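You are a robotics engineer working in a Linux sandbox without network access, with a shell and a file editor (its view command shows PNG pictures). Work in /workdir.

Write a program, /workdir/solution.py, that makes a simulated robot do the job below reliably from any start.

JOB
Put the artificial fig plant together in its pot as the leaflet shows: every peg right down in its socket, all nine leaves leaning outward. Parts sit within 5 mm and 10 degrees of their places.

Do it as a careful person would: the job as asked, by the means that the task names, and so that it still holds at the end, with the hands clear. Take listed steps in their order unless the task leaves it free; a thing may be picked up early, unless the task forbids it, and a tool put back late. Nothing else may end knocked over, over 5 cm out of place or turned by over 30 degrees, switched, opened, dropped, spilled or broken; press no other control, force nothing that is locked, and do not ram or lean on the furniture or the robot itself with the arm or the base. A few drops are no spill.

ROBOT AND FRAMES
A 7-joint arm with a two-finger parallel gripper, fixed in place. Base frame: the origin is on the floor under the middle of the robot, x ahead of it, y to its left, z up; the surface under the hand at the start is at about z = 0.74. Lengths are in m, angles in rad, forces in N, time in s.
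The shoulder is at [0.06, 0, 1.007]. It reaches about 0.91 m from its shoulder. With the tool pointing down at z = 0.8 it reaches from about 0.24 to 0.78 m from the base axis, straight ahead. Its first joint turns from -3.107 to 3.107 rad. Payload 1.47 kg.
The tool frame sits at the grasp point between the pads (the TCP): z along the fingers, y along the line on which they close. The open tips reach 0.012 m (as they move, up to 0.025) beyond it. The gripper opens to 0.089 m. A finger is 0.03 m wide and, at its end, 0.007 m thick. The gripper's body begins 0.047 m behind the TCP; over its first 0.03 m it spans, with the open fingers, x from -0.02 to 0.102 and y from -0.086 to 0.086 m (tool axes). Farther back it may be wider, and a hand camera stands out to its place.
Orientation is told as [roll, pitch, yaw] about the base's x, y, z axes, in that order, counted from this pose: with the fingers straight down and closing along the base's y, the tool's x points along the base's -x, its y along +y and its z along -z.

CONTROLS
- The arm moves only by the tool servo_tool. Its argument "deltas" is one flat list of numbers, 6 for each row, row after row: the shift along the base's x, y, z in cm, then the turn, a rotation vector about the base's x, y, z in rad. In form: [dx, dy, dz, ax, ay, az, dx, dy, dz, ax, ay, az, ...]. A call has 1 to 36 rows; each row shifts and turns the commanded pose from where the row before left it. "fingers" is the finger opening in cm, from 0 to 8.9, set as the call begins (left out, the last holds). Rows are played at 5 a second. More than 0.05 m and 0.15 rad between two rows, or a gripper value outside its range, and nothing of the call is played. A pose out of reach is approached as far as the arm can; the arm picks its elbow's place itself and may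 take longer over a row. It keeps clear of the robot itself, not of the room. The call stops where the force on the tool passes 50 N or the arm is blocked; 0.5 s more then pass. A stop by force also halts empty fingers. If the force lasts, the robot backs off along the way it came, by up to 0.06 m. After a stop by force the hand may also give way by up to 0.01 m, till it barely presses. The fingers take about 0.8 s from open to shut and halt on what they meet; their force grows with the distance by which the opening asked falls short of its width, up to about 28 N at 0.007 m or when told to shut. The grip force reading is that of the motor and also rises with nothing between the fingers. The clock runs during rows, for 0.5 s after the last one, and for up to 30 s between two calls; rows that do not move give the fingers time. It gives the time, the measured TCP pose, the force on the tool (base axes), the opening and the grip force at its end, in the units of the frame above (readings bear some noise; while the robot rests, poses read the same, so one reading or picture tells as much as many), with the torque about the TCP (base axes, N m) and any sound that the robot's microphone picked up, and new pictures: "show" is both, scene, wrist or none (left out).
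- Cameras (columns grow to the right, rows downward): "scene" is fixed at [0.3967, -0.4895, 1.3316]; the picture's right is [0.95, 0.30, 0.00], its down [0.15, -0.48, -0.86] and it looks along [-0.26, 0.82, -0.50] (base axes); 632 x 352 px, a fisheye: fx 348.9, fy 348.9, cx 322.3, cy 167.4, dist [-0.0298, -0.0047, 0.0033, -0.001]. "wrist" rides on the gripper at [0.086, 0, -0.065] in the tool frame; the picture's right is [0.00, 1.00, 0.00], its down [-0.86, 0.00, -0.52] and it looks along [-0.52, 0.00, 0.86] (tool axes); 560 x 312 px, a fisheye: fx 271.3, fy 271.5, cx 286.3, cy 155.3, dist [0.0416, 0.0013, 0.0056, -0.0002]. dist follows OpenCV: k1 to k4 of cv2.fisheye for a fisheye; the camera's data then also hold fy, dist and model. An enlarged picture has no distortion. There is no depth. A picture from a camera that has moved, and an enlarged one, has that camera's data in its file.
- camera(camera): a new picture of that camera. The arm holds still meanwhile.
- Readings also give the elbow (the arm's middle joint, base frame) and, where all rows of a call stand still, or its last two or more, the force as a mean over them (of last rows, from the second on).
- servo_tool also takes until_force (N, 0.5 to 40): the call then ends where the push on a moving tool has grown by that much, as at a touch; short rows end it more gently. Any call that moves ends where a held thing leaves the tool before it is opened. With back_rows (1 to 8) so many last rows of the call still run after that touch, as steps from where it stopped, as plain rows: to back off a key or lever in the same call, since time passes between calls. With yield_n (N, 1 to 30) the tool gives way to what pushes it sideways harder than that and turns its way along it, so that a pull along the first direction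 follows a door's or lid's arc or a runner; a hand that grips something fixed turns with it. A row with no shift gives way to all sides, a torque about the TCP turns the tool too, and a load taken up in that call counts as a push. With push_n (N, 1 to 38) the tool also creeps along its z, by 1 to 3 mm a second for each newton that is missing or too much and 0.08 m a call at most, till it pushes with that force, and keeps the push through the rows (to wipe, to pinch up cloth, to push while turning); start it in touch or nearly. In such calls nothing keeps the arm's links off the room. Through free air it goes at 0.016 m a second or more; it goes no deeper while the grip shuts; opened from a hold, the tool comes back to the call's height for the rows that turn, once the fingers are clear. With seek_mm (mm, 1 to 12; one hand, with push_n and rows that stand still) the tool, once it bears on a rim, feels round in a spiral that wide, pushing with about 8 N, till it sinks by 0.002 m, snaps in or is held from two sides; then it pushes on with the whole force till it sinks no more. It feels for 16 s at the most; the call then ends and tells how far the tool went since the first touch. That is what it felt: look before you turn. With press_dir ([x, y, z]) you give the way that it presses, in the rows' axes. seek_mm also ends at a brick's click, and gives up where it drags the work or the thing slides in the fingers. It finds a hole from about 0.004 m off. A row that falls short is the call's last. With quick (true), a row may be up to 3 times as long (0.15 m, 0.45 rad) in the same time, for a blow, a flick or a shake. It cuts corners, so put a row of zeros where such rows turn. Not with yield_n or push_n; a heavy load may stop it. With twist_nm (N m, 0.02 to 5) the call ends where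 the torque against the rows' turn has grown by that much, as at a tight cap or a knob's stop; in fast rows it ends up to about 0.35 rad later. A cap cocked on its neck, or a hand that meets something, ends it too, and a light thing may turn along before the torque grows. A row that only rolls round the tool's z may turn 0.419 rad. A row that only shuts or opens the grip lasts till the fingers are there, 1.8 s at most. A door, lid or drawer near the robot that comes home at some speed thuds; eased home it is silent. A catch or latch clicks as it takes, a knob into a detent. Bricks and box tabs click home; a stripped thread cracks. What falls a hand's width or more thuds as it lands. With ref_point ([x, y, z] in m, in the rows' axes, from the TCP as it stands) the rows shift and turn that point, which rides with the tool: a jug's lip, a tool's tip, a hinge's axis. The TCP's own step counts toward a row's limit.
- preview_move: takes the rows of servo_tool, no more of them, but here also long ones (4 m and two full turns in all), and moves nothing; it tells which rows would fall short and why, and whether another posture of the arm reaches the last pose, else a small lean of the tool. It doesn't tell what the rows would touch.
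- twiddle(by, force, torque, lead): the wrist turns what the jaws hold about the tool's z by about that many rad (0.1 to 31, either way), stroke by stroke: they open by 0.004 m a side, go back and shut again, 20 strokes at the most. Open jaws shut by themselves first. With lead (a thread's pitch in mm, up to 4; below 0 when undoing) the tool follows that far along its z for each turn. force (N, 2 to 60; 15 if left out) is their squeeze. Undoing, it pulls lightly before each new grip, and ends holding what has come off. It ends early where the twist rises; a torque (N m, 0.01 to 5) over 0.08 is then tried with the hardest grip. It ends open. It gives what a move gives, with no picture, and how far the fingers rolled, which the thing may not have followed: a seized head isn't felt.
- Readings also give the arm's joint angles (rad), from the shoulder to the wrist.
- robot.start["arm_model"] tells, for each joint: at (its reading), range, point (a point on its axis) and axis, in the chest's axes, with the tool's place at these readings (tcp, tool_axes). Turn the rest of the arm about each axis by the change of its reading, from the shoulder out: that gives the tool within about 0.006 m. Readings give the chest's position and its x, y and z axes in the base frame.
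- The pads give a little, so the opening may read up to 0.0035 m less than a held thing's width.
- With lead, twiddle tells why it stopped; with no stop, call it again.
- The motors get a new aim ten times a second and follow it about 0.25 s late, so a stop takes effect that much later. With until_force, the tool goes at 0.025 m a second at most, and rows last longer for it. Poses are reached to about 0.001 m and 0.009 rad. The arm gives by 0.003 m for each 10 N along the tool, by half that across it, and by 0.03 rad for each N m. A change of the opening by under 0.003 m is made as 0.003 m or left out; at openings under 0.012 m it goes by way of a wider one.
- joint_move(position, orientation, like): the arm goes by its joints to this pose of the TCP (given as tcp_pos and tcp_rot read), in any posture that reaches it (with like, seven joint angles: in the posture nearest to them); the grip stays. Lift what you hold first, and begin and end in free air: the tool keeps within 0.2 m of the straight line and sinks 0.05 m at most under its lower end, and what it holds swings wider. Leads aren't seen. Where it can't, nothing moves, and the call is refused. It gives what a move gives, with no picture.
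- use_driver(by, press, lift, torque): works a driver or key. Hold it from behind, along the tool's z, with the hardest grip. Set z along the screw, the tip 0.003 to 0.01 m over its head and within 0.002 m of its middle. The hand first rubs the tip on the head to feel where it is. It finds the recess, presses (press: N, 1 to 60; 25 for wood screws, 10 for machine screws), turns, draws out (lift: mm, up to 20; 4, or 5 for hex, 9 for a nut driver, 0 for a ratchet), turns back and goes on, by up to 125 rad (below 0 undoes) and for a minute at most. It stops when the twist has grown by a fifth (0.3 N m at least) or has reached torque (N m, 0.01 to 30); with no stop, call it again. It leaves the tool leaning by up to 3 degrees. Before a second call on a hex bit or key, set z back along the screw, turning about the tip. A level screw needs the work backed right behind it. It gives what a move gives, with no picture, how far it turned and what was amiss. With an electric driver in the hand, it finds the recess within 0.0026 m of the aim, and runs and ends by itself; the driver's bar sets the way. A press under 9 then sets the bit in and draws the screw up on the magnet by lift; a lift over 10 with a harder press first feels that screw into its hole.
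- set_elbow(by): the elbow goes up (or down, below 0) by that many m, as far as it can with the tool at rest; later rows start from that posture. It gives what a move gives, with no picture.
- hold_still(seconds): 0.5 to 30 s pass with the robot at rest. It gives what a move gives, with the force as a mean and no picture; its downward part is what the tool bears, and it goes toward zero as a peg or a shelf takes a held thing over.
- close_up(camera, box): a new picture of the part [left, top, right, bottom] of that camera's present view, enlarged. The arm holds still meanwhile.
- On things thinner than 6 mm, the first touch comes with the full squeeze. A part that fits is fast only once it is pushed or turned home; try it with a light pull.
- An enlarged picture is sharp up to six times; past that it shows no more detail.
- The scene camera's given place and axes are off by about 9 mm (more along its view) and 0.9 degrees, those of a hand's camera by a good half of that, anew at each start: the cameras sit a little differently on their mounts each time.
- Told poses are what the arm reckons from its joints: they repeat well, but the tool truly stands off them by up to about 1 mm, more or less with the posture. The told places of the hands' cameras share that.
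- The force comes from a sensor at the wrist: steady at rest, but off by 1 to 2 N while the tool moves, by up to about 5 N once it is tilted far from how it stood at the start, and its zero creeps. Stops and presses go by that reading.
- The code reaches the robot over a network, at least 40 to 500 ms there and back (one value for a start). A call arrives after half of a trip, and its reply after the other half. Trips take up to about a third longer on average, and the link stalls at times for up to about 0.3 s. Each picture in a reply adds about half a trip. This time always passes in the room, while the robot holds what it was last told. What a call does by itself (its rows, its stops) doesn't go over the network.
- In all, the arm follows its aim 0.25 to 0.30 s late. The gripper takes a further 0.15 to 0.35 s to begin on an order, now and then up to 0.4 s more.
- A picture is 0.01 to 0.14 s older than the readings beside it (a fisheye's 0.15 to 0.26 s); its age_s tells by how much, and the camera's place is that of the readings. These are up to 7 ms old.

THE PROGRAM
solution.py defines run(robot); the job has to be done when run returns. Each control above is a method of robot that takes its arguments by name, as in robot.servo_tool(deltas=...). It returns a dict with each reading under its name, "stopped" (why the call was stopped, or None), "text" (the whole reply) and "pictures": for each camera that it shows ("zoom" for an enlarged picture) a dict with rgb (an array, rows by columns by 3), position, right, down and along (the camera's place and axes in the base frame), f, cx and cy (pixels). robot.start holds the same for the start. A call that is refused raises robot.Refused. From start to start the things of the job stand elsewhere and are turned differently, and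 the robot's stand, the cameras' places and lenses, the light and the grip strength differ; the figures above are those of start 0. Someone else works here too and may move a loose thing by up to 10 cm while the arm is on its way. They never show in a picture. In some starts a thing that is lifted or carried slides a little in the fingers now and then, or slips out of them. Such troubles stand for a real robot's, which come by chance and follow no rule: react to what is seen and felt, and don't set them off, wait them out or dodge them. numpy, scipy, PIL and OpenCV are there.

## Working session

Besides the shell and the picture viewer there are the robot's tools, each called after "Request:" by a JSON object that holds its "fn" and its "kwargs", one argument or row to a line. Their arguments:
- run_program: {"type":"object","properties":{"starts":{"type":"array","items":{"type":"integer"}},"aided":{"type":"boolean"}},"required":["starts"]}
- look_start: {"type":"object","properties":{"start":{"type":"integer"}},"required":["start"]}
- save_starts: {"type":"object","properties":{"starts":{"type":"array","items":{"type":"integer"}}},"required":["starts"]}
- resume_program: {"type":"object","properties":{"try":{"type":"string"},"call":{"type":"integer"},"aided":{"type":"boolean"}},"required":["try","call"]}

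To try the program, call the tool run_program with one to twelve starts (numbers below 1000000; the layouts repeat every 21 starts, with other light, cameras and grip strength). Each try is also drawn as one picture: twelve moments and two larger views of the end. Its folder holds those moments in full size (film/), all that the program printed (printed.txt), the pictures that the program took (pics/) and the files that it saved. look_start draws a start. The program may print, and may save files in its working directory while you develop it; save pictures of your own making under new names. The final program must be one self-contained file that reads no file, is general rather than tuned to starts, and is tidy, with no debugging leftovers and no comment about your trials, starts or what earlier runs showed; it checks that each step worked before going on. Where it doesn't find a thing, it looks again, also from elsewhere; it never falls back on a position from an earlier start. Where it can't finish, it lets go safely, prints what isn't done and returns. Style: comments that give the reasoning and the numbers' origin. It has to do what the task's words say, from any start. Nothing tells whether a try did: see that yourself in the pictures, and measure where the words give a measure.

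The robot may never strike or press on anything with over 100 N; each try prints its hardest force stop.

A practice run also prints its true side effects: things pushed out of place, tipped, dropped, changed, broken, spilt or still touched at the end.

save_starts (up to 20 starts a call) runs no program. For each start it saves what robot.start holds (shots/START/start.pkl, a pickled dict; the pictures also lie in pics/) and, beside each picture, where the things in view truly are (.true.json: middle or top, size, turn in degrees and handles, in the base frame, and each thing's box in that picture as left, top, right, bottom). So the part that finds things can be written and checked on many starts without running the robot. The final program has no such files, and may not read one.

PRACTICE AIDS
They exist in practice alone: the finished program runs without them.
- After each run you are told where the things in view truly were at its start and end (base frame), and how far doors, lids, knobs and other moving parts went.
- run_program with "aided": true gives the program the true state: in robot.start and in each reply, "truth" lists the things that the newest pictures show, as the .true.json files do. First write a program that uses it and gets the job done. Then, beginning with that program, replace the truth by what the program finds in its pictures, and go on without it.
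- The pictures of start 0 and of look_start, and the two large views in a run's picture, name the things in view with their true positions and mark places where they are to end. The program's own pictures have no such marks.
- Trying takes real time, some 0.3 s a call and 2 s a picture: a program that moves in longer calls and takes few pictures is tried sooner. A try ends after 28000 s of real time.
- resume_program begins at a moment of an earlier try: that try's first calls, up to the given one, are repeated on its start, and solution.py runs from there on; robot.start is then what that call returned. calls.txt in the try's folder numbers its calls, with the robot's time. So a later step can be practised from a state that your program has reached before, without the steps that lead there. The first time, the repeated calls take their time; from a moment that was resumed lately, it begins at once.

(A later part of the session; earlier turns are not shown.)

View /workdir/tmp/m0.png

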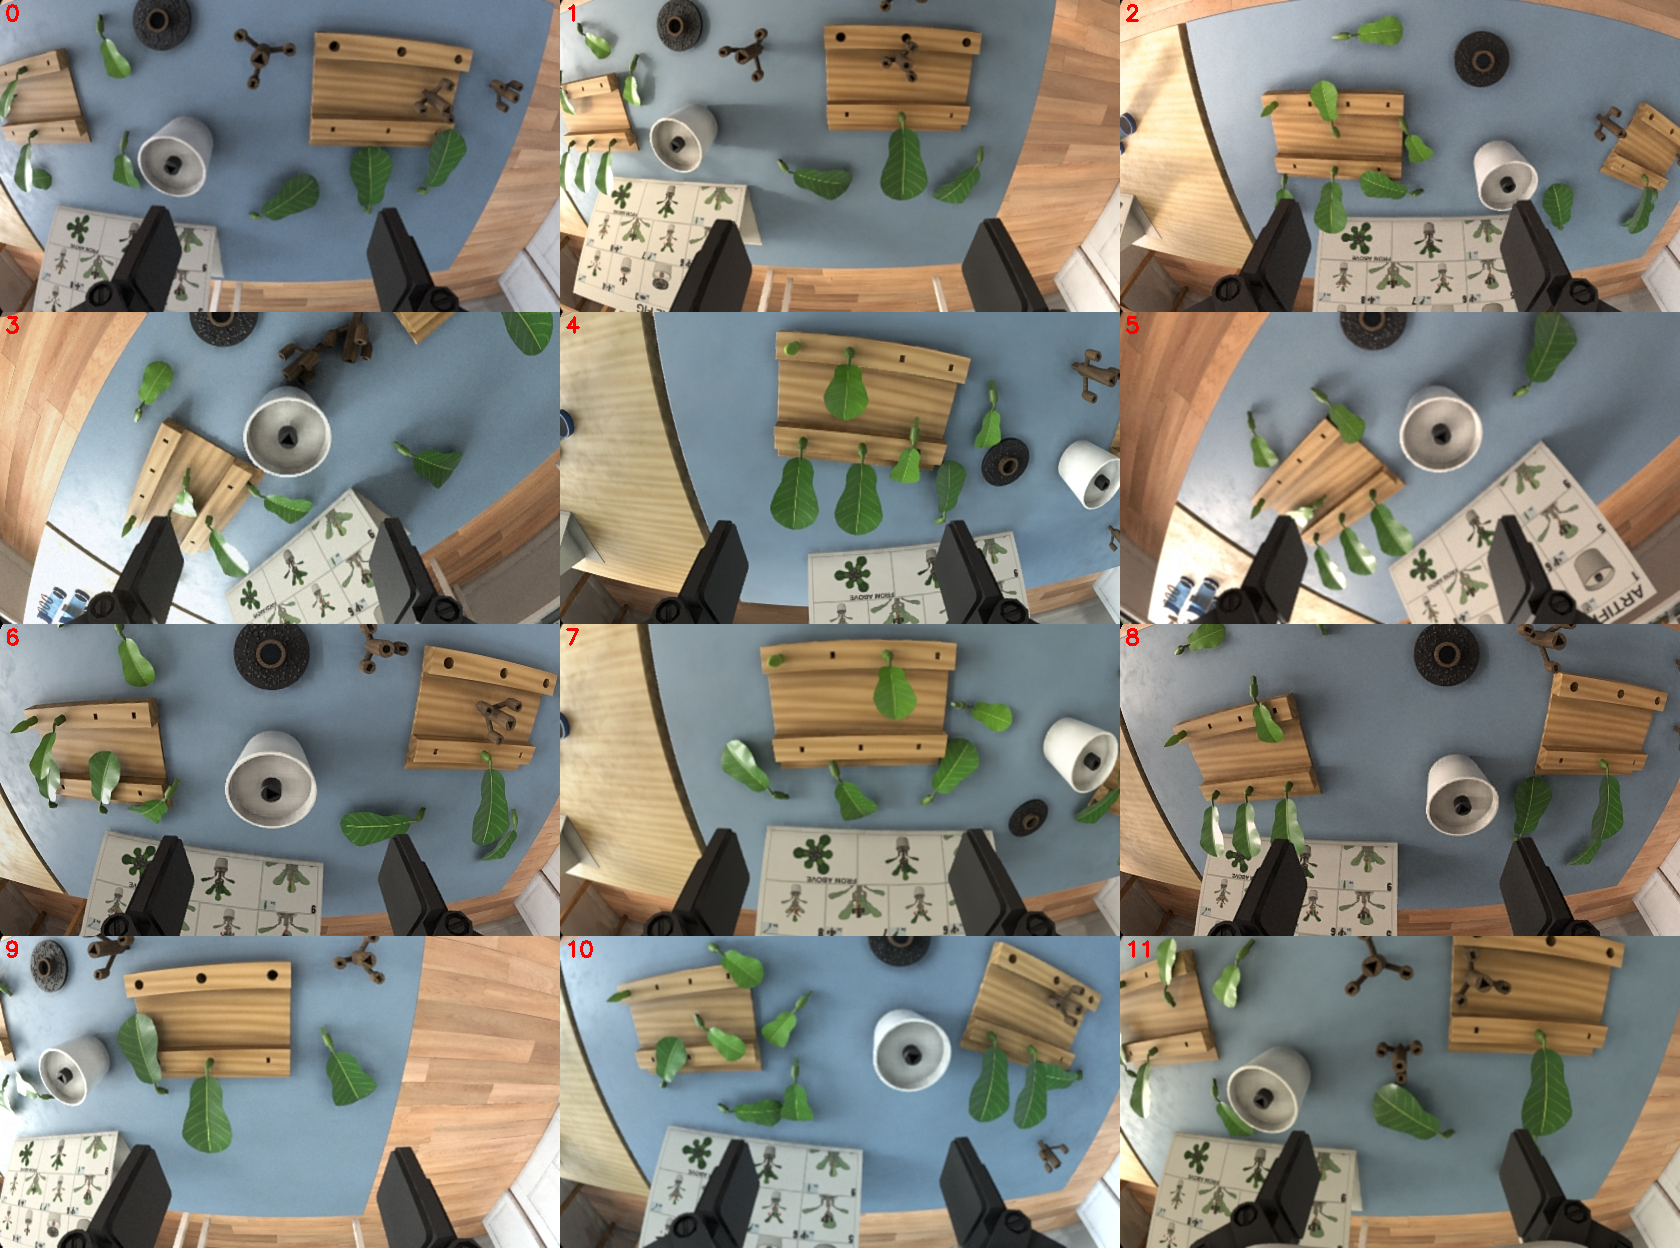

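```bash
cd /workdir; cat > tmp/tab.py <<'E'
import json
for s in range(20):
    seen={}
    for c in ['scene','wrist']:
        for t in json.load(open(f'shots/{s}/pics/000_{c}.true.json'))['things']:
            seen[(t['name'],tuple(t['centre']))]=t
    print('== start',s,len(seen))
    for k,t in sorted(seen.items()):
        print('  %-20s'%t['name'],t['centre'],t['yaw'],t['tilt'],t['size'] if 'holder' in t['name'] else '', {a:b for a,b in t.items() if a not in('name','centre','yaw','tilt','size','box','foot_top_z')} or '')
E
python3 tmp/tab.py
```

```text
== start 0 16
  gravel bed           [0.31, -0.133, 0.748] 79.0 0  
  large plastic leaf   [0.541, 0.312, 0.757] 175.0 31  
  large plastic leaf   [0.588, 0.196, 0.747] -172.0 39  
  large plastic leaf   [0.626, 0.038, 0.744] 125.0 41  
  long trunk piece     [0.354, 0.009, 0.782] -137.0 0  
  medium plastic leaf  [0.509, -0.441, 0.8] 1.0 4  
  medium plastic leaf  [0.548, -0.247, 0.744] -15.0 52  
  medium plastic leaf  [0.591, -0.553, 0.744] 87.0 52  
  medium trunk piece   [0.42, 0.269, 0.782] -133.0 0  
  plastic bud          [0.348, -0.54, 0.784] -89.0 0  
  short trunk piece    [0.386, 0.406, 0.774] 125.0 0  
  small plastic leaf   [0.338, -0.224, 0.744] 15.0 61  
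  small plastic leaf   [0.372, -0.411, 0.797] 1.0 3  
  small plastic leaf   [0.413, -0.538, 0.747] -70.0 64  
  stem holder          [0.425, 0.205, 0.753] -90.0 0 [0.24, 0.18, 0.026] 
  white plant pot      [0.506, -0.116, 0.784] 167.0 0  
== start 1 16
  gravel bed           [0.309, -0.127, 0.748] -119.0 0  
  large plastic leaf   [0.527, 0.243, 0.797] 0.0 4  
  large plastic leaf   [0.602, 0.092, 0.744] 68.0 41  
  large plastic leaf   [0.608, 0.386, 0.744] -26.0 41  
  long trunk piece     [0.361, 0.007, 0.782] -101.0 0  
  medium plastic leaf  [0.551, -0.506, 0.8] 0.0 4  
  medium plastic leaf  [0.551, -0.426, 0.8] 0.0 4  
  medium plastic leaf  [0.551, -0.346, 0.8] 0.0 4  
  medium trunk piece   [0.274, 0.224, 0.777] 17.0 0  
  plastic bud          [0.388, -0.522, 0.784] -90.0 0  
  short trunk piece    [0.375, 0.238, 0.778] 153.0 0  
  small plastic leaf   [0.293, -0.345, 0.744] 45.0 61  
  small plastic leaf   [0.391, -0.471, 0.759] -4.0 62  
  small plastic leaf   [0.394, -0.254, 0.744] -24.0 61  
  stem holder          [0.422, 0.243, 0.753] -90.0 0 [0.24, 0.18, 0.026] 
  white plant pot      [0.496, -0.13, 0.784] -95.0 0  
== start 2 16
  gravel bed           [0.37, -0.151, 0.748] -68.0 0  
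  large plastic leaf   [0.638, 0.269, 0.797] -18.0 4  
  large plastic leaf   [0.686, 0.078, 0.744] -155.0 41  
  large plastic leaf   [0.706, 0.366, 0.747] -18.0 43  
  long trunk piece     [0.326, 0.362, 0.782] 170.0 0  
  medium plastic leaf  [0.601, -0.4, 0.8] -2.0 4  
  medium plastic leaf  [0.604, -0.294, 0.757] -113.0 40  
  medium plastic leaf  [0.638, -0.521, 0.747] -12.0 54  
  medium trunk piece   [0.462, 0.099, 0.777] 128.0 0  
  plastic bud          [0.435, -0.491, 0.784] -92.0 0  
  short trunk piece    [0.533, 0.419, 0.778] 157.0 0  
  small plastic leaf   [0.33, -0.331, 0.744] 95.0 61  
  small plastic leaf   [0.455, -0.396, 0.758] -169.0 52  
  small plastic leaf   [0.509, -0.259, 0.747] 26.0 64  
  stem holder          [0.511, -0.397, 0.753] -92.0 0 [0.24, 0.18, 0.026] 
  white plant pot      [0.557, -0.1, 0.784] -37.0 0  
== start 3 16
  gravel bed           [0.239, 0.335, 0.748] 108.0 0  
  large plastic leaf   [0.065, 0.743, 0.744] -132.0 44  
  large plastic leaf   [0.195, 0.697, 0.797] 45.0 4  
  large plastic leaf   [0.449, 0.658, 0.744] 69.0 41  
  long trunk piece     [0.123, 0.415, 0.782] -168.0 0  
  medium plastic leaf  [0.53, 0.406, 0.747] 57.0 54  
  medium plastic leaf  [0.584, 0.319, 0.8] 56.0 4  
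  medium plastic leaf  [0.749, 0.129, 0.744] 21.0 52  
  medium trunk piece   [0.264, 0.497, 0.756] 89.0 65  
  plastic bud          [0.572, 0.131, 0.784] -34.0 0  
  short trunk piece    [0.299, 0.444, 0.764] 129.0 65  
  small plastic leaf   [0.345, 0.215, 0.744] 141.0 61  
  small plastic leaf   [0.523, 0.247, 0.749] -15.0 61  
  small plastic leaf   [0.612, 0.186, 0.747] -22.0 64  
  stem holder          [0.533, 0.245, 0.753] -34.0 0 [0.24, 0.18, 0.026] 
  white plant pot      [0.383, 0.42, 0.784] -128.0 0  
== start 4 16
  gravel bed           [0.553, -0.032, 0.748] 91.0 0  
  large plastic leaf   [0.575, 0.547, 0.744] 144.0 41  
  large plastic leaf   [0.582, 0.354, 0.797] 2.0 4  
  large plastic leaf   [0.585, 0.266, 0.797] 2.0 4  
  long trunk piece     [0.37, 0.052, 0.782] -136.0 0  
  medium plastic leaf  [0.545, -0.362, 0.8] -6.0 4  
  medium plastic leaf  [0.554, -0.283, 0.8] -6.0 4  
  medium plastic leaf  [0.615, -0.138, 0.744] -160.0 54  
  medium trunk piece   [0.754, 0.403, 0.777] 169.0 0  
  plastic bud          [0.381, -0.36, 0.784] -96.0 0  
  short trunk piece    [0.337, 0.61, 0.764] 130.0 65  
  small plastic leaf   [0.415, -0.299, 0.797] -6.0 3  
  small plastic leaf   [0.472, -0.09, 0.744] 6.0 61  
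  small plastic leaf   [0.527, -0.21, 0.759] 9.0 63  
  stem holder          [0.464, -0.273, 0.753] -96.0 0 [0.24, 0.18, 0.026] 
  white plant pot      [0.545, 0.135, 0.784] 37.0 0  
== start 5 16
  gravel bed           [0.305, 0.322, 0.748] 8.0 0  
  large plastic leaf   [0.13, 0.812, 0.797] 45.0 4  
  large plastic leaf   [0.192, 0.75, 0.797] 45.0 4  
  large plastic leaf   [0.347, 0.561, 0.744] 157.0 41  
  long trunk piece     [-0.054, 0.586, 0.782] 112.0 0  
  medium plastic leaf  [0.604, 0.337, 0.8] 42.0 4  
  medium plastic leaf  [0.657, 0.277, 0.8] 42.0 4  
  medium plastic leaf  [0.71, 0.217, 0.8] 42.0 4  
  medium trunk piece   [0.059, 0.438, 0.777] 97.0 0  
  plastic bud          [0.599, 0.097, 0.784] -48.0 0  
  short trunk piece    [0.014, 0.73, 0.778] -27.0 0  
  small plastic leaf   [0.443, 0.26, 0.747] -7.0 65  
  small plastic leaf   [0.485, 0.115, 0.745] -20.0 63  
  small plastic leaf   [0.629, 0.18, 0.749] -53.0 61  
  stem holder          [0.59, 0.217, 0.753] -48.0 0 [0.24, 0.18, 0.026] 
  white plant pot      [0.445, 0.41, 0.784] -30.0 0  
== start 6 16
  gravel bed           [0.407, -0.06, 0.748] 157.0 0  
  large plastic leaf   [0.581, 0.255, 0.797] 0.0 4  
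  large plastic leaf   [0.657, 0.121, 0.744] -78.0 41  
  large plastic leaf   [0.728, 0.412, 0.744] -5.0 41  
  long trunk piece     [0.388, 0.425, 0.782] -109.0 0  
  medium plastic leaf  [0.585, -0.468, 0.753] 156.0 44  
  medium plastic leaf  [0.586, -0.335, 0.754] 148.0 50  
  medium plastic leaf  [0.612, -0.249, 0.752] -76.0 61  
  medium trunk piece   [0.456, 0.23, 0.782] 71.0 0  
  plastic bud          [0.457, -0.434, 0.784] -94.0 0  
  short trunk piece    [0.393, 0.064, 0.774] 93.0 0  
  small plastic leaf   [0.31, -0.31, 0.744] 114.0 61  
  small plastic leaf   [0.383, -0.24, 0.744] 15.0 61  
  small plastic leaf   [0.488, -0.371, 0.797] -4.0 3  
  stem holder          [0.475, 0.255, 0.753] -90.0 0 [0.24, 0.18, 0.026] 
  white plant pot      [0.55, -0.061, 0.784] -92.0 0  
== start 7 16
  gravel bed           [0.672, 0.077, 0.748] -102.0 0  
  large plastic leaf   [0.619, 0.257, 0.749] -23.0 45  
  large plastic leaf   [0.679, 0.501, 0.744] 147.0 44  
  large plastic leaf   [0.692, 0.357, 0.797] -14.0 4  
  long trunk piece     [0.359, 0.187, 0.782] -132.0 0  
  medium plastic leaf  [0.571, -0.422, 0.744] -137.0 52  
  medium plastic leaf  [0.574, -0.129, 0.744] 132.0 54  
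  medium plastic leaf  [0.598, -0.281, 0.747] 26.0 54  
  medium trunk piece   [0.571, 0.409, 0.782] -106.0 0  
  plastic bud          [0.4, -0.365, 0.784] -88.0 0  
  short trunk piece    [0.327, 0.312, 0.774] -112.0 0  
  small plastic leaf   [0.324, -0.3, 0.744] -98.0 61  
  small plastic leaf   [0.422, -0.236, 0.797] 2.0 3  
  small plastic leaf   [0.467, -0.092, 0.754] 77.0 125  
  stem holder          [0.47, -0.267, 0.753] -88.0 0 [0.24, 0.18, 0.026] 
  white plant pot      [0.505, 0.089, 0.784] -78.0 0  
== start 8 16
  gravel bed           [0.324, 0.067, 0.748] -57.0 0  
  large plastic leaf   [0.531, 0.355, 0.797] 0.0 4  
  large plastic leaf   [0.595, 0.233, 0.744] 177.0 41  
  large plastic leaf   [0.7, 0.425, 0.744] -9.0 41  
  long trunk piece     [0.299, 0.19, 0.782] 16.0 0  
  medium plastic leaf  [0.556, -0.176, 0.8] 7.0 4  
  medium plastic leaf  [0.565, -0.255, 0.8] 7.0 4  
  medium plastic leaf  [0.574, -0.335, 0.8] 7.0 4  
  medium trunk piece   [0.398, 0.561, 0.778] 41.0 0  
  plastic bud          [0.414, -0.369, 0.784] -83.0 0  
  short trunk piece    [0.277, 0.504, 0.774] -65.0 0  
  small plastic leaf   [0.242, -0.114, 0.737] -130.0 71  
  small plastic leaf   [0.271, -0.31, 0.744] 100.0 61  
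  small plastic leaf   [0.391, -0.2, 0.759] 11.0 61  
  stem holder          [0.475, -0.266, 0.753] -83.0 0 [0.24, 0.18, 0.026] 
  white plant pot      [0.521, 0.091, 0.784] 23.0 0  
== start 9 15
  gravel bed           [0.296, -0.035, 0.748] -146.0 0  
  large plastic leaf   [0.474, 0.147, 0.748] -171.0 37  
  large plastic leaf   [0.495, 0.458, 0.744] 30.0 41  
  large plastic leaf   [0.531, 0.255, 0.797] 0.0 4  
  long trunk piece     [0.286, 0.127, 0.782] -140.0 0  
  medium plastic leaf  [0.53, -0.189, 0.744] -115.0 52  
  medium plastic leaf  [0.552, -0.312, 0.744] -33.0 52  
  medium plastic leaf  [0.573, -0.483, 0.744] -92.0 52  
  medium trunk piece   [0.327, 0.455, 0.777] 103.0 0  
  short trunk piece    [0.258, 0.276, 0.774] 78.0 0  
  small plastic leaf   [0.285, -0.191, 0.746] -101.0 64  
  small plastic leaf   [0.369, -0.407, 0.759] -57.0 50  
  small plastic leaf   [0.402, -0.305, 0.761] -64.0 51  
  stem holder          [0.425, 0.255, 0.753] -90.0 0 [0.24, 0.18, 0.026] 
  white plant pot      [0.469, 0.013, 0.784] 82.0 0  
== start 10 16
  gravel bed           [0.295, -0.035, 0.748] -92.0 0  
  large plastic leaf   [0.487, 0.106, 0.797] -12.0 4  
  large plastic leaf   [0.505, 0.311, 0.745] -105.0 45  
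  large plastic leaf   [0.506, 0.192, 0.797] -12.0 4  
  long trunk piece     [0.689, 0.357, 0.782] 132.0 0  
  medium plastic leaf  [0.484, -0.428, 0.755] 147.0 42  
  medium plastic leaf  [0.548, -0.197, 0.744] -4.0 52  
  medium plastic leaf  [0.581, -0.292, 0.744] 85.0 52  
  medium trunk piece   [0.364, 0.232, 0.782] 92.0 0  
  plastic bud          [0.343, -0.47, 0.784] -90.0 0  
  short trunk piece    [0.304, 0.454, 0.774] 60.0 0  
  small plastic leaf   [0.323, -0.273, 0.757] 31.0 49  
  small plastic leaf   [0.416, -0.198, 0.744] -43.0 61  
  small plastic leaf   [0.431, -0.314, 0.759] 52.0 50  
  stem holder          [0.416, -0.374, 0.753] -90.0 0 [0.24, 0.18, 0.026] 
  white plant pot      [0.448, -0.024, 0.784] 176.0 0  
== start 11 16
  gravel bed           [0.248, -0.287, 0.748] 102.0 0  
  large plastic leaf   [0.531, 0.255, 0.797] 0.0 4  
  large plastic leaf   [0.621, 0.093, 0.744] -122.0 41  
  large plastic leaf   [0.711, 0.291, 0.744] -6.0 41  
  long trunk piece     [0.393, 0.051, 0.782] 75.0 0  
  medium plastic leaf  [0.476, -0.465, 0.754] -177.0 51  
  medium plastic leaf  [0.518, -0.351, 0.8] 1.0 4  
  medium plastic leaf  [0.612, -0.24, 0.744] 17.0 52  
  medium trunk piece   [0.4, 0.153, 0.782] 19.0 0  
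  plastic bud          [0.357, -0.45, 0.784] -89.0 0  
  short trunk piece    [0.513, 0.068, 0.774] 3.0 0  
  small plastic leaf   [0.366, -0.273, 0.759] 150.0 54  
  small plastic leaf   [0.383, -0.385, 0.797] 1.0 3  
  small plastic leaf   [0.385, -0.159, 0.744] -40.0 61  
  stem holder          [0.425, 0.255, 0.753] -90.0 0 [0.24, 0.18, 0.026] 
  white plant pot      [0.544, -0.113, 0.784] -164.0 0  
== start 12 16
  gravel bed           [0.359, -0.004, 0.748] 98.0 0  
  large plastic leaf   [0.497, 0.412, 0.744] 16.0 41  
  large plastic leaf   [0.705, 0.146, 0.797] 11.0 4  
  large plastic leaf   [0.722, 0.059, 0.797] 11.0 4  
  long trunk piece     [0.598, 0.041, 0.787] -128.0 0  
  medium plastic leaf  [0.557, -0.371, 0.747] -65.0 54  
  medium plastic leaf  [0.609, -0.245, 0.744] -8.0 52  
  medium plastic leaf  [0.638, -0.52, 0.744] 55.0 52  
  medium trunk piece   [0.362, 0.442, 0.777] -139.0 0  
  plastic bud          [0.393, -0.51, 0.784] -88.0 0  
  short trunk piece    [0.394, 0.14, 0.774] -77.0 0  
  small plastic leaf   [0.29, -0.383, 0.736] -180.0 70  
  small plastic leaf   [0.418, -0.445, 0.797] 2.0 3  
  small plastic leaf   [0.436, -0.1, 0.744] 56.0 61  
  stem holder          [0.602, 0.125, 0.753] -79.0 0 [0.24, 0.18, 0.026] 
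  white plant pot      [0.557, -0.105, 0.784] -54.0 0  
== start 13 16
  gravel bed           [0.565, 0.417, 0.748] -49.0 0  
  large plastic leaf   [0.254, 0.781, 0.744] 58.0 41  
  large plastic leaf   [0.324, 0.659, 0.744] 137.0 41  
  large plastic leaf   [0.363, 0.529, 0.797] 45.0 4  
  long trunk piece     [0.529, 0.2, 0.782] -165.0 0  
  medium plastic leaf  [0.611, 0.294, 0.744] 118.0 52  
  medium plastic leaf  [0.731, 0.107, 0.8] 48.0 4  
  medium plastic leaf  [0.813, -0.001, 0.755] 177.0 45  
  medium trunk piece   [0.371, 0.248, 0.777] -157.0 0  
  plastic bud          [0.692, -0.079, 0.784] -42.0 0  
  short trunk piece    [0.064, 0.627, 0.774] 53.0 0  
  small plastic leaf   [0.545, 0.057, 0.759] 17.0 63  
  small plastic leaf   [0.615, 0.027, 0.797] 48.0 3  
  small plastic leaf   [0.744, -0.059, 0.747] -55.0 64  
  stem holder          [0.226, 0.516, 0.753] -45.0 0 [0.24, 0.18, 0.026] 
  white plant pot      [0.462, 0.333, 0.784] -52.0 0  
== start 14 16
  gravel bed           [0.356, 0.084, 0.748] -91.0 0  
  large plastic leaf   [0.606, 0.347, 0.797] -12.0 4  
  large plastic leaf   [0.624, 0.433, 0.797] -12.0 4  
  large plastic leaf   [0.642, 0.519, 0.797] -12.0 4  
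  long trunk piece     [0.636, 0.205, 0.782] -35.0 0  
  medium plastic leaf  [0.602, -0.056, 0.744] 179.0 52  
  medium plastic leaf  [0.61, -0.328, 0.744] 153.0 52  
  medium plastic leaf  [0.655, -0.156, 0.744] 10.0 52  
  medium trunk piece   [0.349, 0.411, 0.777] -166.0 0  
  plastic bud          [0.317, -0.242, 0.784] -110.0 0  
  short trunk piece    [0.44, 0.228, 0.774] -131.0 0  
  small plastic leaf   [0.364, -0.191, 0.797] -20.0 3  
  small plastic leaf   [0.386, -0.131, 0.797] -20.0 3  
  small plastic leaf   [0.408, -0.071, 0.797] -20.0 3  
  stem holder          [0.52, 0.454, 0.753] -102.0 0 [0.24, 0.18, 0.026] 
  white plant pot      [0.494, 0.076, 0.784] 160.0 0  
== start 15 15
  gravel bed           [0.427, 0.223, 0.748] -55.0 0  
  large plastic leaf   [0.288, 0.554, 0.797] 40.0 4  
  large plastic leaf   [0.289, 0.711, 0.744] 50.0 41  
  large plastic leaf   [0.511, 0.556, 0.744] 123.0 41  
  long trunk piece     [0.267, 0.415, 0.787] 52.0 0  
  medium plastic leaf  [0.662, 0.262, 0.8] 53.0 4  
  medium plastic leaf  [0.726, 0.213, 0.8] 53.0 4  
  medium plastic leaf  [0.79, 0.165, 0.8] 53.0 4  
  medium trunk piece   [0.344, 0.321, 0.778] 15.0 0  
  plastic bud          [0.704, 0.025, 0.784] -37.0 0  
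  short trunk piece    [0.136, 0.563, 0.778] -59.0 0  
  small plastic leaf   [0.517, 0.042, 0.744] -52.0 61  
  small plastic leaf   [0.614, -0.079, 0.744] -76.0 61  
  small plastic leaf   [0.656, 0.053, 0.759] -126.0 63  
  white plant pot      [0.556, 0.36, 0.784] 117.0 0  
== start 16 16
  gravel bed           [0.436, 0.048, 0.748] -89.0 0  
  large plastic leaf   [0.608, 0.515, 0.744] -45.0 44  
  large plastic leaf   [0.635, 0.313, 0.797] 0.0 4  
  large plastic leaf   [0.635, 0.401, 0.797] 0.0 4  
  long trunk piece     [0.386, 0.215, 0.782] -160.0 0  
  medium plastic leaf  [0.562, -0.093, 0.744] 162.0 52  
  medium plastic leaf  [0.6, -0.359, 0.8] 10.0 4  
  medium plastic leaf  [0.636, -0.269, 0.744] -11.0 54  
  medium trunk piece   [0.344, 0.475, 0.778] -116.0 0  
  plastic bud          [0.442, -0.403, 0.784] -80.0 0  
  short trunk piece    [0.344, 0.337, 0.774] 115.0 0  
  small plastic leaf   [0.367, -0.332, 0.754] -84.0 125  
  small plastic leaf   [0.465, -0.048, 0.744] 45.0 61  
  small plastic leaf   [0.497, -0.283, 0.749] -86.0 61  
  stem holder          [0.498, -0.296, 0.753] -80.0 0 [0.24, 0.18, 0.026] 
  white plant pot      [0.571, 0.126, 0.784] -124.0 0  
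== start 17 16
  gravel bed           [0.366, -0.152, 0.748] -175.0 0  
  large plastic leaf   [0.638, 0.039, 0.797] -2.0 4  
  large plastic leaf   [0.675, 0.147, 0.747] -17.0 43  
  large plastic leaf   [0.722, 0.35, 0.744] 70.0 41  
  long trunk piece     [0.36, 0.031, 0.782] -51.0 0  
  medium plastic leaf  [0.556, -0.375, 0.753] -157.0 46  
  medium plastic leaf  [0.56, -0.483, 0.754] 148.0 46  
  medium plastic leaf  [0.561, -0.664, 0.744] -170.0 52  
  medium trunk piece   [0.513, 0.14, 0.782] -19.0 0  
  plastic bud          [0.43, -0.5, 0.784] -88.0 0  
  short trunk piece    [0.334, 0.211, 0.774] -12.0 0  
  small plastic leaf   [0.329, -0.361, 0.744] 152.0 61  
  small plastic leaf   [0.452, -0.307, 0.797] 2.0 3  
  small plastic leaf   [0.455, -0.435, 0.797] 2.0 3  
  stem holder          [0.501, -0.402, 0.753] -88.0 0 [0.24, 0.18, 0.026] 
  white plant pot      [0.539, -0.149, 0.784] -68.0 0  
== start 18 16
  gravel bed           [0.347, -0.124, 0.748] -76.0 0  
  large plastic leaf   [0.581, 0.255, 0.797] 0.0 4  
  large plastic leaf   [0.666, 0.418, 0.744] -80.0 41  
  large plastic leaf   [0.695, 0.103, 0.744] 114.0 41  
  long trunk piece     [0.365, 0.136, 0.782] 91.0 0  
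  medium plastic leaf  [0.482, -0.457, 0.8] 3.0 4  
  medium plastic leaf  [0.529, -0.299, 0.747] -176.0 50  
  medium plastic leaf  [0.548, -0.189, 0.744] -2.0 52  
  medium trunk piece   [0.398, 0.438, 0.777] -26.0 0  
  plastic bud          [0.32, -0.481, 0.784] -87.0 0  
  short trunk piece    [0.325, 0.23, 0.774] 132.0 0  
  small plastic leaf   [0.341, -0.351, 0.797] 3.0 3  
  small plastic leaf   [0.344, -0.415, 0.797] 3.0 3  
  small plastic leaf   [0.351, -0.247, 0.747] 113.0 64  
  stem holder          [0.475, 0.255, 0.753] -90.0 0 [0.24, 0.18, 0.026] 
  white plant pot      [0.537, -0.059, 0.784] 93.0 0  
== start 19 16
  gravel bed           [0.407, -0.05, 0.748] -74.0 0  
  large plastic leaf   [0.59, 0.364, 0.757] -140.0 31  
  large plastic leaf   [0.598, 0.132, 0.744] 36.0 44  
  large plastic leaf   [0.598, 0.241, 0.797] -2.0 4  
  long trunk piece     [0.452, 0.139, 0.787] -62.0 0  
  medium plastic leaf  [0.598, -0.362, 0.744] 176.0 54  
  medium plastic leaf  [0.632, -0.226, 0.744] 2.0 52  
  medium plastic leaf  [0.646, -0.551, 0.744] -77.0 52  
  medium trunk piece   [0.44, 0.245, 0.782] 10.0 0  
  plastic bud          [0.394, -0.548, 0.784] -80.0 0  
  short trunk piece    [0.421, 0.386, 0.774] -162.0 0  
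  small plastic leaf   [0.365, -0.25, 0.744] -133.0 61  
  small plastic leaf   [0.397, -0.418, 0.797] 10.0 3  
  small plastic leaf   [0.409, -0.481, 0.797] 10.0 3  
  stem holder          [0.492, 0.246, 0.753] -92.0 0 [0.24, 0.18, 0.026] 
  white plant pot      [0.593, -0.11, 0.784] 170.0 0  
```

View /workdir/tmp/m1.png

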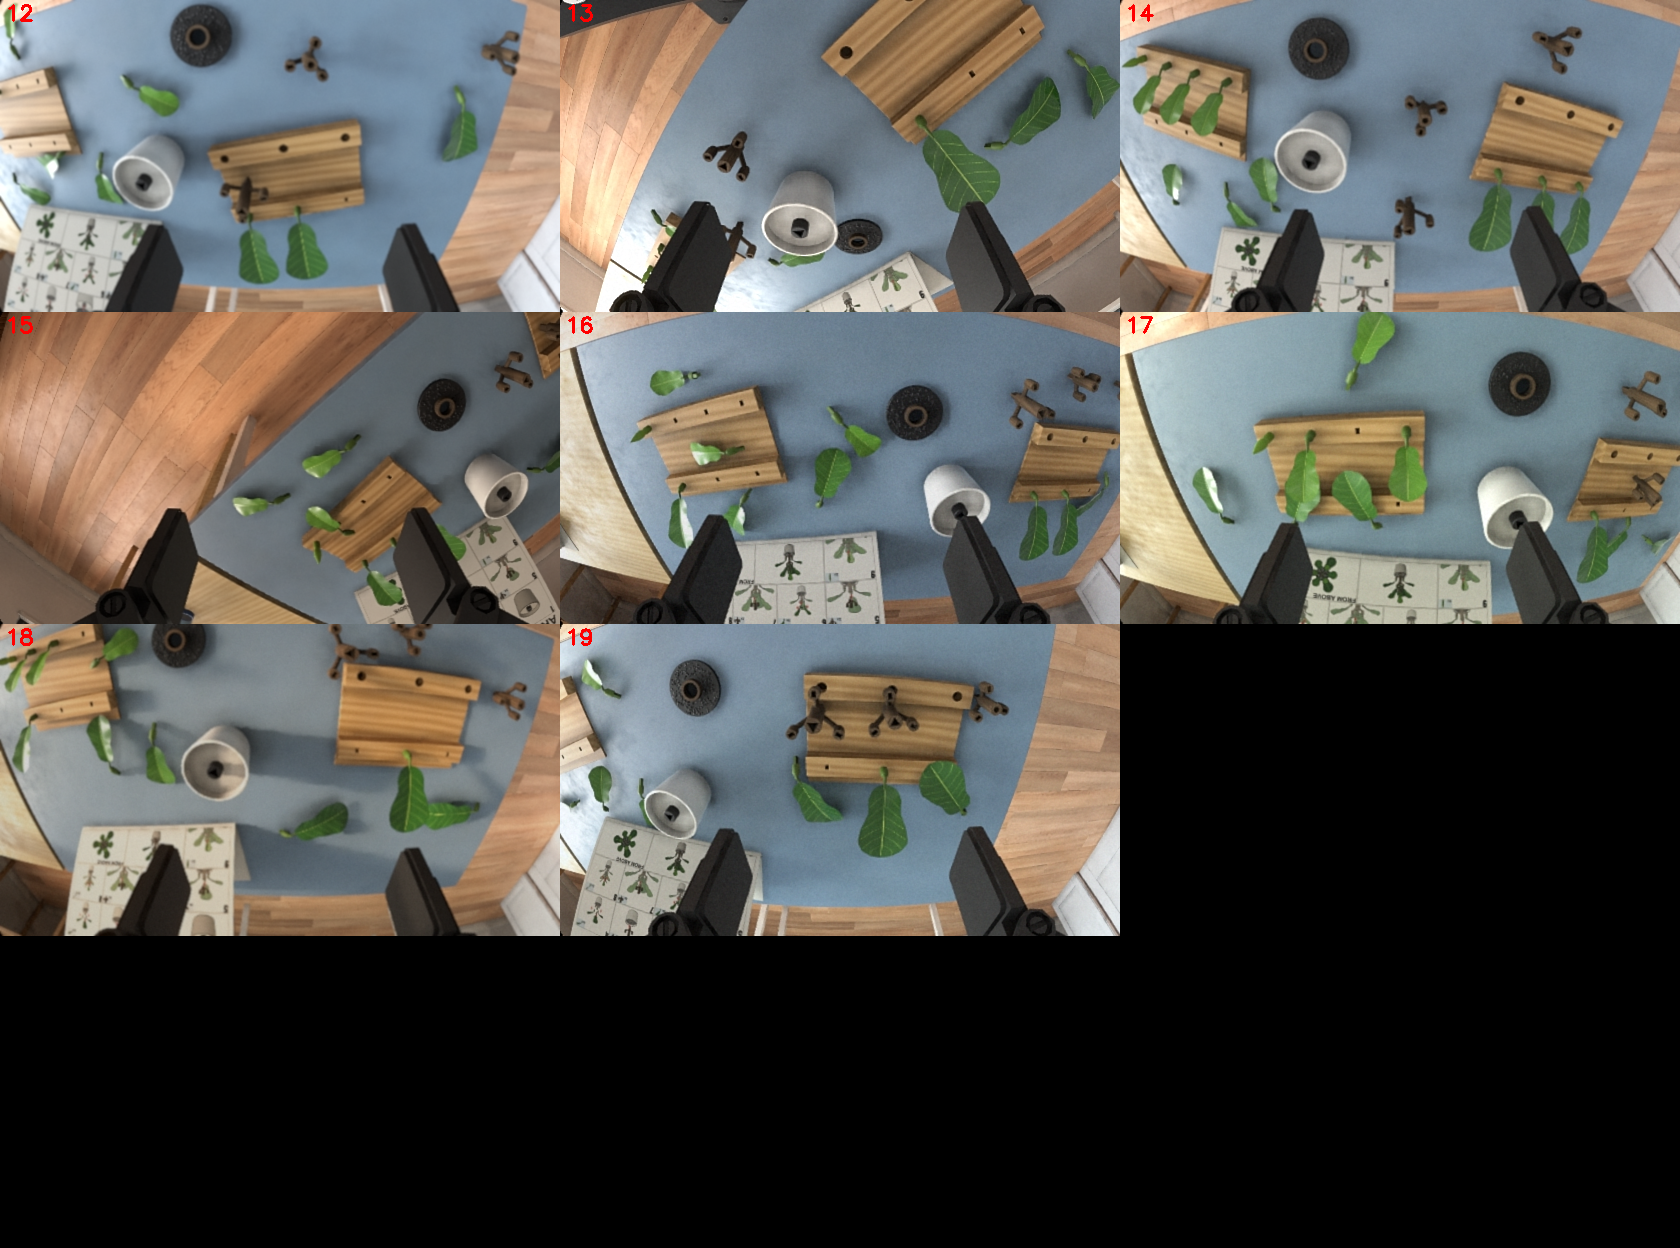

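```bash
cd /workdir; mkdir -p dev; cat > dev/base.py <<'E'
import numpy as np, pickle, time
from scipy.spatial.transform import Rotation as Rot
R0 = np.diag([-1.0, 1.0, -1.0])
def rpy2R(r): return Rot.from_euler('xyz', r).as_matrix() @ R0
def R2rpy(R): return Rot.from_matrix(R @ R0).as_euler('xyz')
def Rz(a): return Rot.from_rotvec([0,0,a]).as_matrix()
def Ry(a): return Rot.from_rotvec([0,a,0]).as_matrix()
def Rx(a): return Rot.from_rotvec([a,0,0]).as_matrix()
class Arm:
    def __init__(s, robot):
        s.r = robot; s.last = robot.start; s.log=[]
    @property
    def p(s): return np.array(s.last['tcp_pos'])
    @property
    def R(s): return rpy2R(s.last['tcp_rot'])
    def go(s, p, R=None, step=0.04, **kw):
        p=np.array(p,float)
        if R is None: R=s.R
        d=p-s.p; w=Rot.from_matrix(R@s.R.T).as_rotvec()
        n=int(max(1,np.ceil(np.linalg.norm(d)/step),np.ceil(np.linalg.norm(w)/0.14)))
        row=list(d*100/n)+list(w/n)
        while n>0:
            k=min(n,36); n-=k
            s.last=s.r.servo_tool(deltas=[float(x) for x in row*k], **kw)
        return s.last
    def snap(s, name, box=None, cam='wrist'):
        r = s.r.camera(camera=cam) if box is None else s.r.close_up(camera=cam, box=list(box))
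        s.log.append((name, box, {k:v for k,v in r.items()}, dict((k,v) for k,v in s.last.items() if k!='pictures')))
        return r
    def save(s, f='log.pkl'):
        pickle.dump(s.log, open(f,'wb'))
CAMP=np.array([0.086,0,-0.065]); CAMA=np.array([-0.5164,0,0.8563])
def lookpose(target, dist, R):
    """TCP place such that the wrist camera looks at target from dist"""
    return np.array(target)-R@(CAMP+CAMA*dist)
E
cat dev/base.py > solution.py; cat >> solution.py <<'E'
def run(robot):
    a=Arm(robot)
    R=Ry(-0.45)@R0
    r=a.go([0.60,-0.25,1.02],R)
    print(r['text'])
    r=a.snap('l'); print(r['text']); print(r.keys())
    for box in [(100,0,460,200),(140,0,300,100),(280,0,440,100),(140,80,300,180),(280,80,440,180)]:
        r=a.snap('z',box); print(r['text']); print({k:(v if k!='rgb' else v.shape) for k,v in r['pictures']['zoom'].items()})
    a.save()
E
```

```text
(no output)
```

Request:
{"fn": "run_program", "kwargs": {
  "starts": [0],
  "aided": true
}}

```text
start 0: the program ran to its end; ended at 4 s after 7 calls; force stops 0; side effects: none; picture: runs/003_start0/film.png
truly, at the start (base frame, m): white plant pot middle [0.506, -0.116, 0.784], turned 167.0 degrees; gravel bed middle [0.31, -0.133, 0.748], turned 79.0 degrees; long trunk piece middle [0.354, 0.009, 0.782], turned -137.0 degrees; large plastic leaf middle [0.626, 0.038, 0.744], turned 125.0 degrees; large plastic leaf middle [0.588, 0.196, 0.747], turned -172.0 degrees; large plastic leaf middle [0.541, 0.312, 0.757], turned 175.0 degrees; medium trunk piece middle [0.42, 0.269, 0.782], turned -133.0 degrees; medium plastic leaf middle [0.548, -0.247, 0.744], turned -15.0 degrees; medium plastic leaf middle [0.509, -0.441, 0.8], turned 1.0 degrees; medium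 plastic leaf middle [0.591, -0.553, 0.744], turned 87.0 degrees; short trunk piece middle [0.386, 0.406, 0.774], turned 125.0 degrees; small plastic leaf middle [0.338, -0.224, 0.744], turned 15.0 degrees; small plastic leaf middle [0.372, -0.411, 0.797], turned 1.0 degrees; small plastic leaf middle [0.413, -0.538, 0.747], turned -70.0 degrees; plastic bud middle [0.348, -0.54, 0.784], turned -89.0 degrees; stem holder middle [0.425, 0.205, 0.753], turned -90.0 degrees
truly, at the end (base frame, m): white plant pot middle [0.506, -0.116, 0.784], turned 167.0 degrees; gravel bed middle [0.31, -0.133, 0.748], turned 79.0 degrees; long trunk piece middle [0.354, 0.009, 0.782], turned -137.0 degrees; large plastic leaf middle [0.626, 0.038, 0.744], turned 125.0 degrees; large plastic leaf middle [0.588, 0.196, 0.747], turned -172.0 degrees; large plastic leaf middle [0.541, 0.312, 0.757], turned 175.0 degrees; medium plastic leaf middle [0.548, -0.247, 0.744], turned -15.0 degrees; medium plastic leaf middle [0.509, -0.441, 0.8], turned 1.0 degrees; medium plastic leaf middle [0.591, -0.553, 0.744], turned 87.0 degrees; small plastic leaf middle [0.338, -0.224, 0.744], turned 15.0 degrees; small plastic leaf middle [0.372, -0.411, 0.797], turned 1.0 degrees; small plastic leaf middle [0.413, -0.538, 0.747], turned -70.0 degrees; plastic bud middle [0.348, -0.54, 0.784], turned -89.0 degrees; leaflet middle [0.789, -0.311, 0.873], turned -94.0 degrees; stem holder middle [0.419, -0.443, 0.753], turned -89.0 degrees
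time: 2.4
tcp_pos: [0.6003, -0.2496, 1.02]
tcp_rot: [0.004, -0.448, 0.004]
wrist_force: [0.3, 0.2, 0.1]
moment: [-0.03, 0.05, 0.02]
width: 0.0888
grip_force: 0.0
joint angles: [1.438, -1.052, -1.395, 1.813, -1.1, 1.157, -2.967]
elbow: [0.0779, -0.255, 1.1599]
joints allow a turn about the tool's z of: [6.283, -0.175]
chest position: [0.0001, -0.0002, 1.0071]
chest axes: [[1.0, 0.0, 0.0], [0.0, 1.0, -0.0001], [0.0, 0.0001, 1.0]]
taken
dict_keys(['stopped', 'text', 'taken', 'truth', 'pictures'])
1.20 times; it has an f, cx and cy of its own
{'position': array([ 0.4932, -0.2511,  1.0411]), 'right': array([-0.0016,  1.    ,  0.    ]), 'down': array([5.459e-01, 8.000e-04, 8.379e-01]), 'along': array([ 0.8379,  0.0013, -0.5459]), 'f': 325.7, 'cx': 293.0, 'cy': 370.5, 'age_s': 0.235, 'rgb': (560, 560, 3)}
2.88 times; it has an f, cx and cy of its own
{'position': array([ 0.4932, -0.2509,  1.0411]), 'right': array([-1.7e-03,  1.0e+00, -3.0e-04]), 'down': array([0.5455, 0.0011, 0.8381]), 'along': array([ 0.8381,  0.0012, -0.5455]), 'f': 782.4, 'cx': 516.1, 'cy': 634.3, 'age_s': 0.232, 'rgb': (560, 560, 3)}
2.84 times; it has an f, cx and cy of its own
{'position': array([ 0.4932, -0.2508,  1.0412]), 'right': array([-1.9e-03,  1.0e+00, -4.0e-04]), 'down': array([0.5455, 0.0012, 0.8381]), 'along': array([ 0.8381,  0.0013, -0.5455]), 'f': 770.5, 'cx': 19.5, 'cy': 632.0, 'age_s': 0.209, 'rgb': (560, 560, 3)}
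3.14 times; it has an f, cx and cy of its own
{'position': array([ 0.4933, -0.2506,  1.0414]), 'right': array([-2.e-03,  1.e+00, -4.e-04]), 'down': array([0.5456, 0.0013, 0.8381]), 'along': array([ 0.8381,  0.0014, -0.5456]), 'f': 852.8, 'cx': 515.6, 'cy': 369.9, 'age_s': 0.205, 'rgb': (560, 560, 3)}
3.10 times; it has an f, cx and cy of its own
{'position': array([ 0.4933, -0.2506,  1.0414]), 'right': array([-1.9e-03,  1.0e+00, -3.0e-04]), 'down': array([0.5456, 0.0013, 0.838 ]), 'along': array([ 0.838 ,  0.0014, -0.5456]), 'f': 841.1, 'cx': 19.8, 'cy': 369.6, 'age_s': 0.206, 'rgb': (560, 560, 3)}
```

```bash
cd /workdir; ls -R runs/003_start0; cat runs/003_start0/calls.txt | cut -c1-200; python3 -c "
import pickle,numpy as np,cv2
L=pickle.load(open('runs/003_start0/log.pkl','rb'))
print(L[0][2]['truth'])
cv2.imwrite('tmp/a.png',cv2.resize(L[0][2]['pictures']['wrist']['rgb'][::-1,::-1,::-1],None,fx=2,fy=2))
"
```

```text
runs/003_start0:
calls.txt
film
film.png
log.pkl
pics
printed.txt
solution.py

runs/003_start0/film:
00_0s.png
01_0s.png
02_0s.png
03_0s.png
04_0s.png
05_0s.png
06_4s.png
07_4s.png
08_4s.png
09_4s.png
10_4s.png
11_4s.png

runs/003_start0/pics:
000_scene.json
000_scene.png
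000_wrist.json
000_wrist.png
002_wrist.json
002_wrist.png
003_zoom.json
003_zoom.png
004_zoom.json
004_zoom.png
005_zoom.json
005_zoom.png
006_zoom.json
006_zoom.png
007_zoom.json
007_zoom.png
1 2.4 s servo_tool
2 2.6 s camera
3 2.8 s close_up
4 3.0 s close_up
5 3.2 s close_up
6 3.5 s close_up
7 3.7 s close_up
[{'name': 'white plant pot', 'centre': [0.506, -0.116, 0.784], 'size': [0.103, 0.103, 0.089], 'yaw': 167.0, 'tilt': 0, 'foot_top_z': [0.74, 0.829]}, {'name': 'gravel bed', 'centre': [0.31, -0.133, 0.748], 'size': [0.089, 0.089, 0.016], 'yaw': 79.0, 'tilt': 0, 'foot_top_z': [0.74, 0.756]}, {'name': 'long trunk piece', 'centre': [0.354, 0.009, 0.782], 'size': [0.067, 0.076, 0.084], 'yaw': -137.0, 'tilt': 0, 'foot_top_z': [0.74, 0.824]}, {'name': 'large plastic leaf', 'centre': [0.626, 0.038, 0.744], 'size': [0.119, 0.076, 0.098], 'yaw': 125.0, 'tilt': 41, 'foot_top_z': [0.668, 0.82]}, {'name': 'large plastic leaf', 'centre': [0.588, 0.196, 0.747], 'size': [0.119, 0.076, 0.098], 'yaw': -172.0, 'tilt': 39, 'foot_top_z': [0.671, 0.822]}, {'name': 'large plastic leaf', 'centre': [0.541, 0.312, 0.757], 'size': [0.119, 0.076, 0.098], 'yaw': 175.0, 'tilt': 31, 'foot_top_z': [0.684, 0.829]}, {'name': 'medium trunk piece', 'centre': [0.42, 0.269, 0.782], 'size': [0.06, 0.067, 0.075], 'yaw': -133.0, 'tilt': 0, 'foot_top_z': [0.745, 0.82]}, {'name': 'medium plastic leaf', 'centre': [0.548, -0.247, 0.744], 'size': [0.087, 0.061, 0.102], 'yaw': -15.0, 'tilt': 52, 'foot_top_z': [0.678, 0.81]}, {'name': 'medium plastic leaf', 'centre': [0.509, -0.441, 0.8], 'size': [0.087, 0.061, 0.102], 'yaw': 1.0, 'tilt': 4, 'foot_top_z': [0.746, 0.854]}, {'name': 'medium plastic leaf', 'centre': [0.591, -0.553, 0.744], 'size': [0.087, 0.061, 0.102], 'yaw': 87.0, 'tilt': 52, 'foot_top_z': [0.678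, 0.81]}, {'name': 'short trunk piece', 'centre': [0.386, 0.406, 0.774], 'size': [0.052, 0.058, 0.067], 'yaw': 125.0, 'tilt': 0, 'foot_top_z': [0.74, 0.807]}, {'name': 'small plastic leaf', 'centre': [0.338, -0.224, 0.744], 'size': [0.061, 0.045, 0.095], 'yaw': 15.0, 'tilt': 61, 'foot_top_z': [0.695, 0.794]}, {'name': 'small plastic leaf', 'centre': [0.372, -0.411, 0.797], 'size': [0.061, 0.045, 0.095], 'yaw': 1.0, 'tilt': 3, 'foot_top_z': [0.748, 0.847]}, {'name': 'small plastic leaf', 'centre': [0.413, -0.538, 0.747], 'size': [0.061, 0.045, 0.095], 'yaw': -70.0, 'tilt': 64, 'foot_top_z': [0.699, 0.795]}, {'name': 'plastic bud', 'centre': [0.348, -0.54, 0.784], 'size': [0.015, 0.015, 0.072], 'yaw': -89.0, 'tilt': 0, 'foot_top_z': [0.748, 0.82]}, {'name': 'leaflet', 'centre': [0.789, -0.311, 0.873], 'size': [0.42, 0.193, 0.265], 'yaw': -94.0, 'tilt': 0, 'foot_top_z': [0.74, 1.005]}]
```

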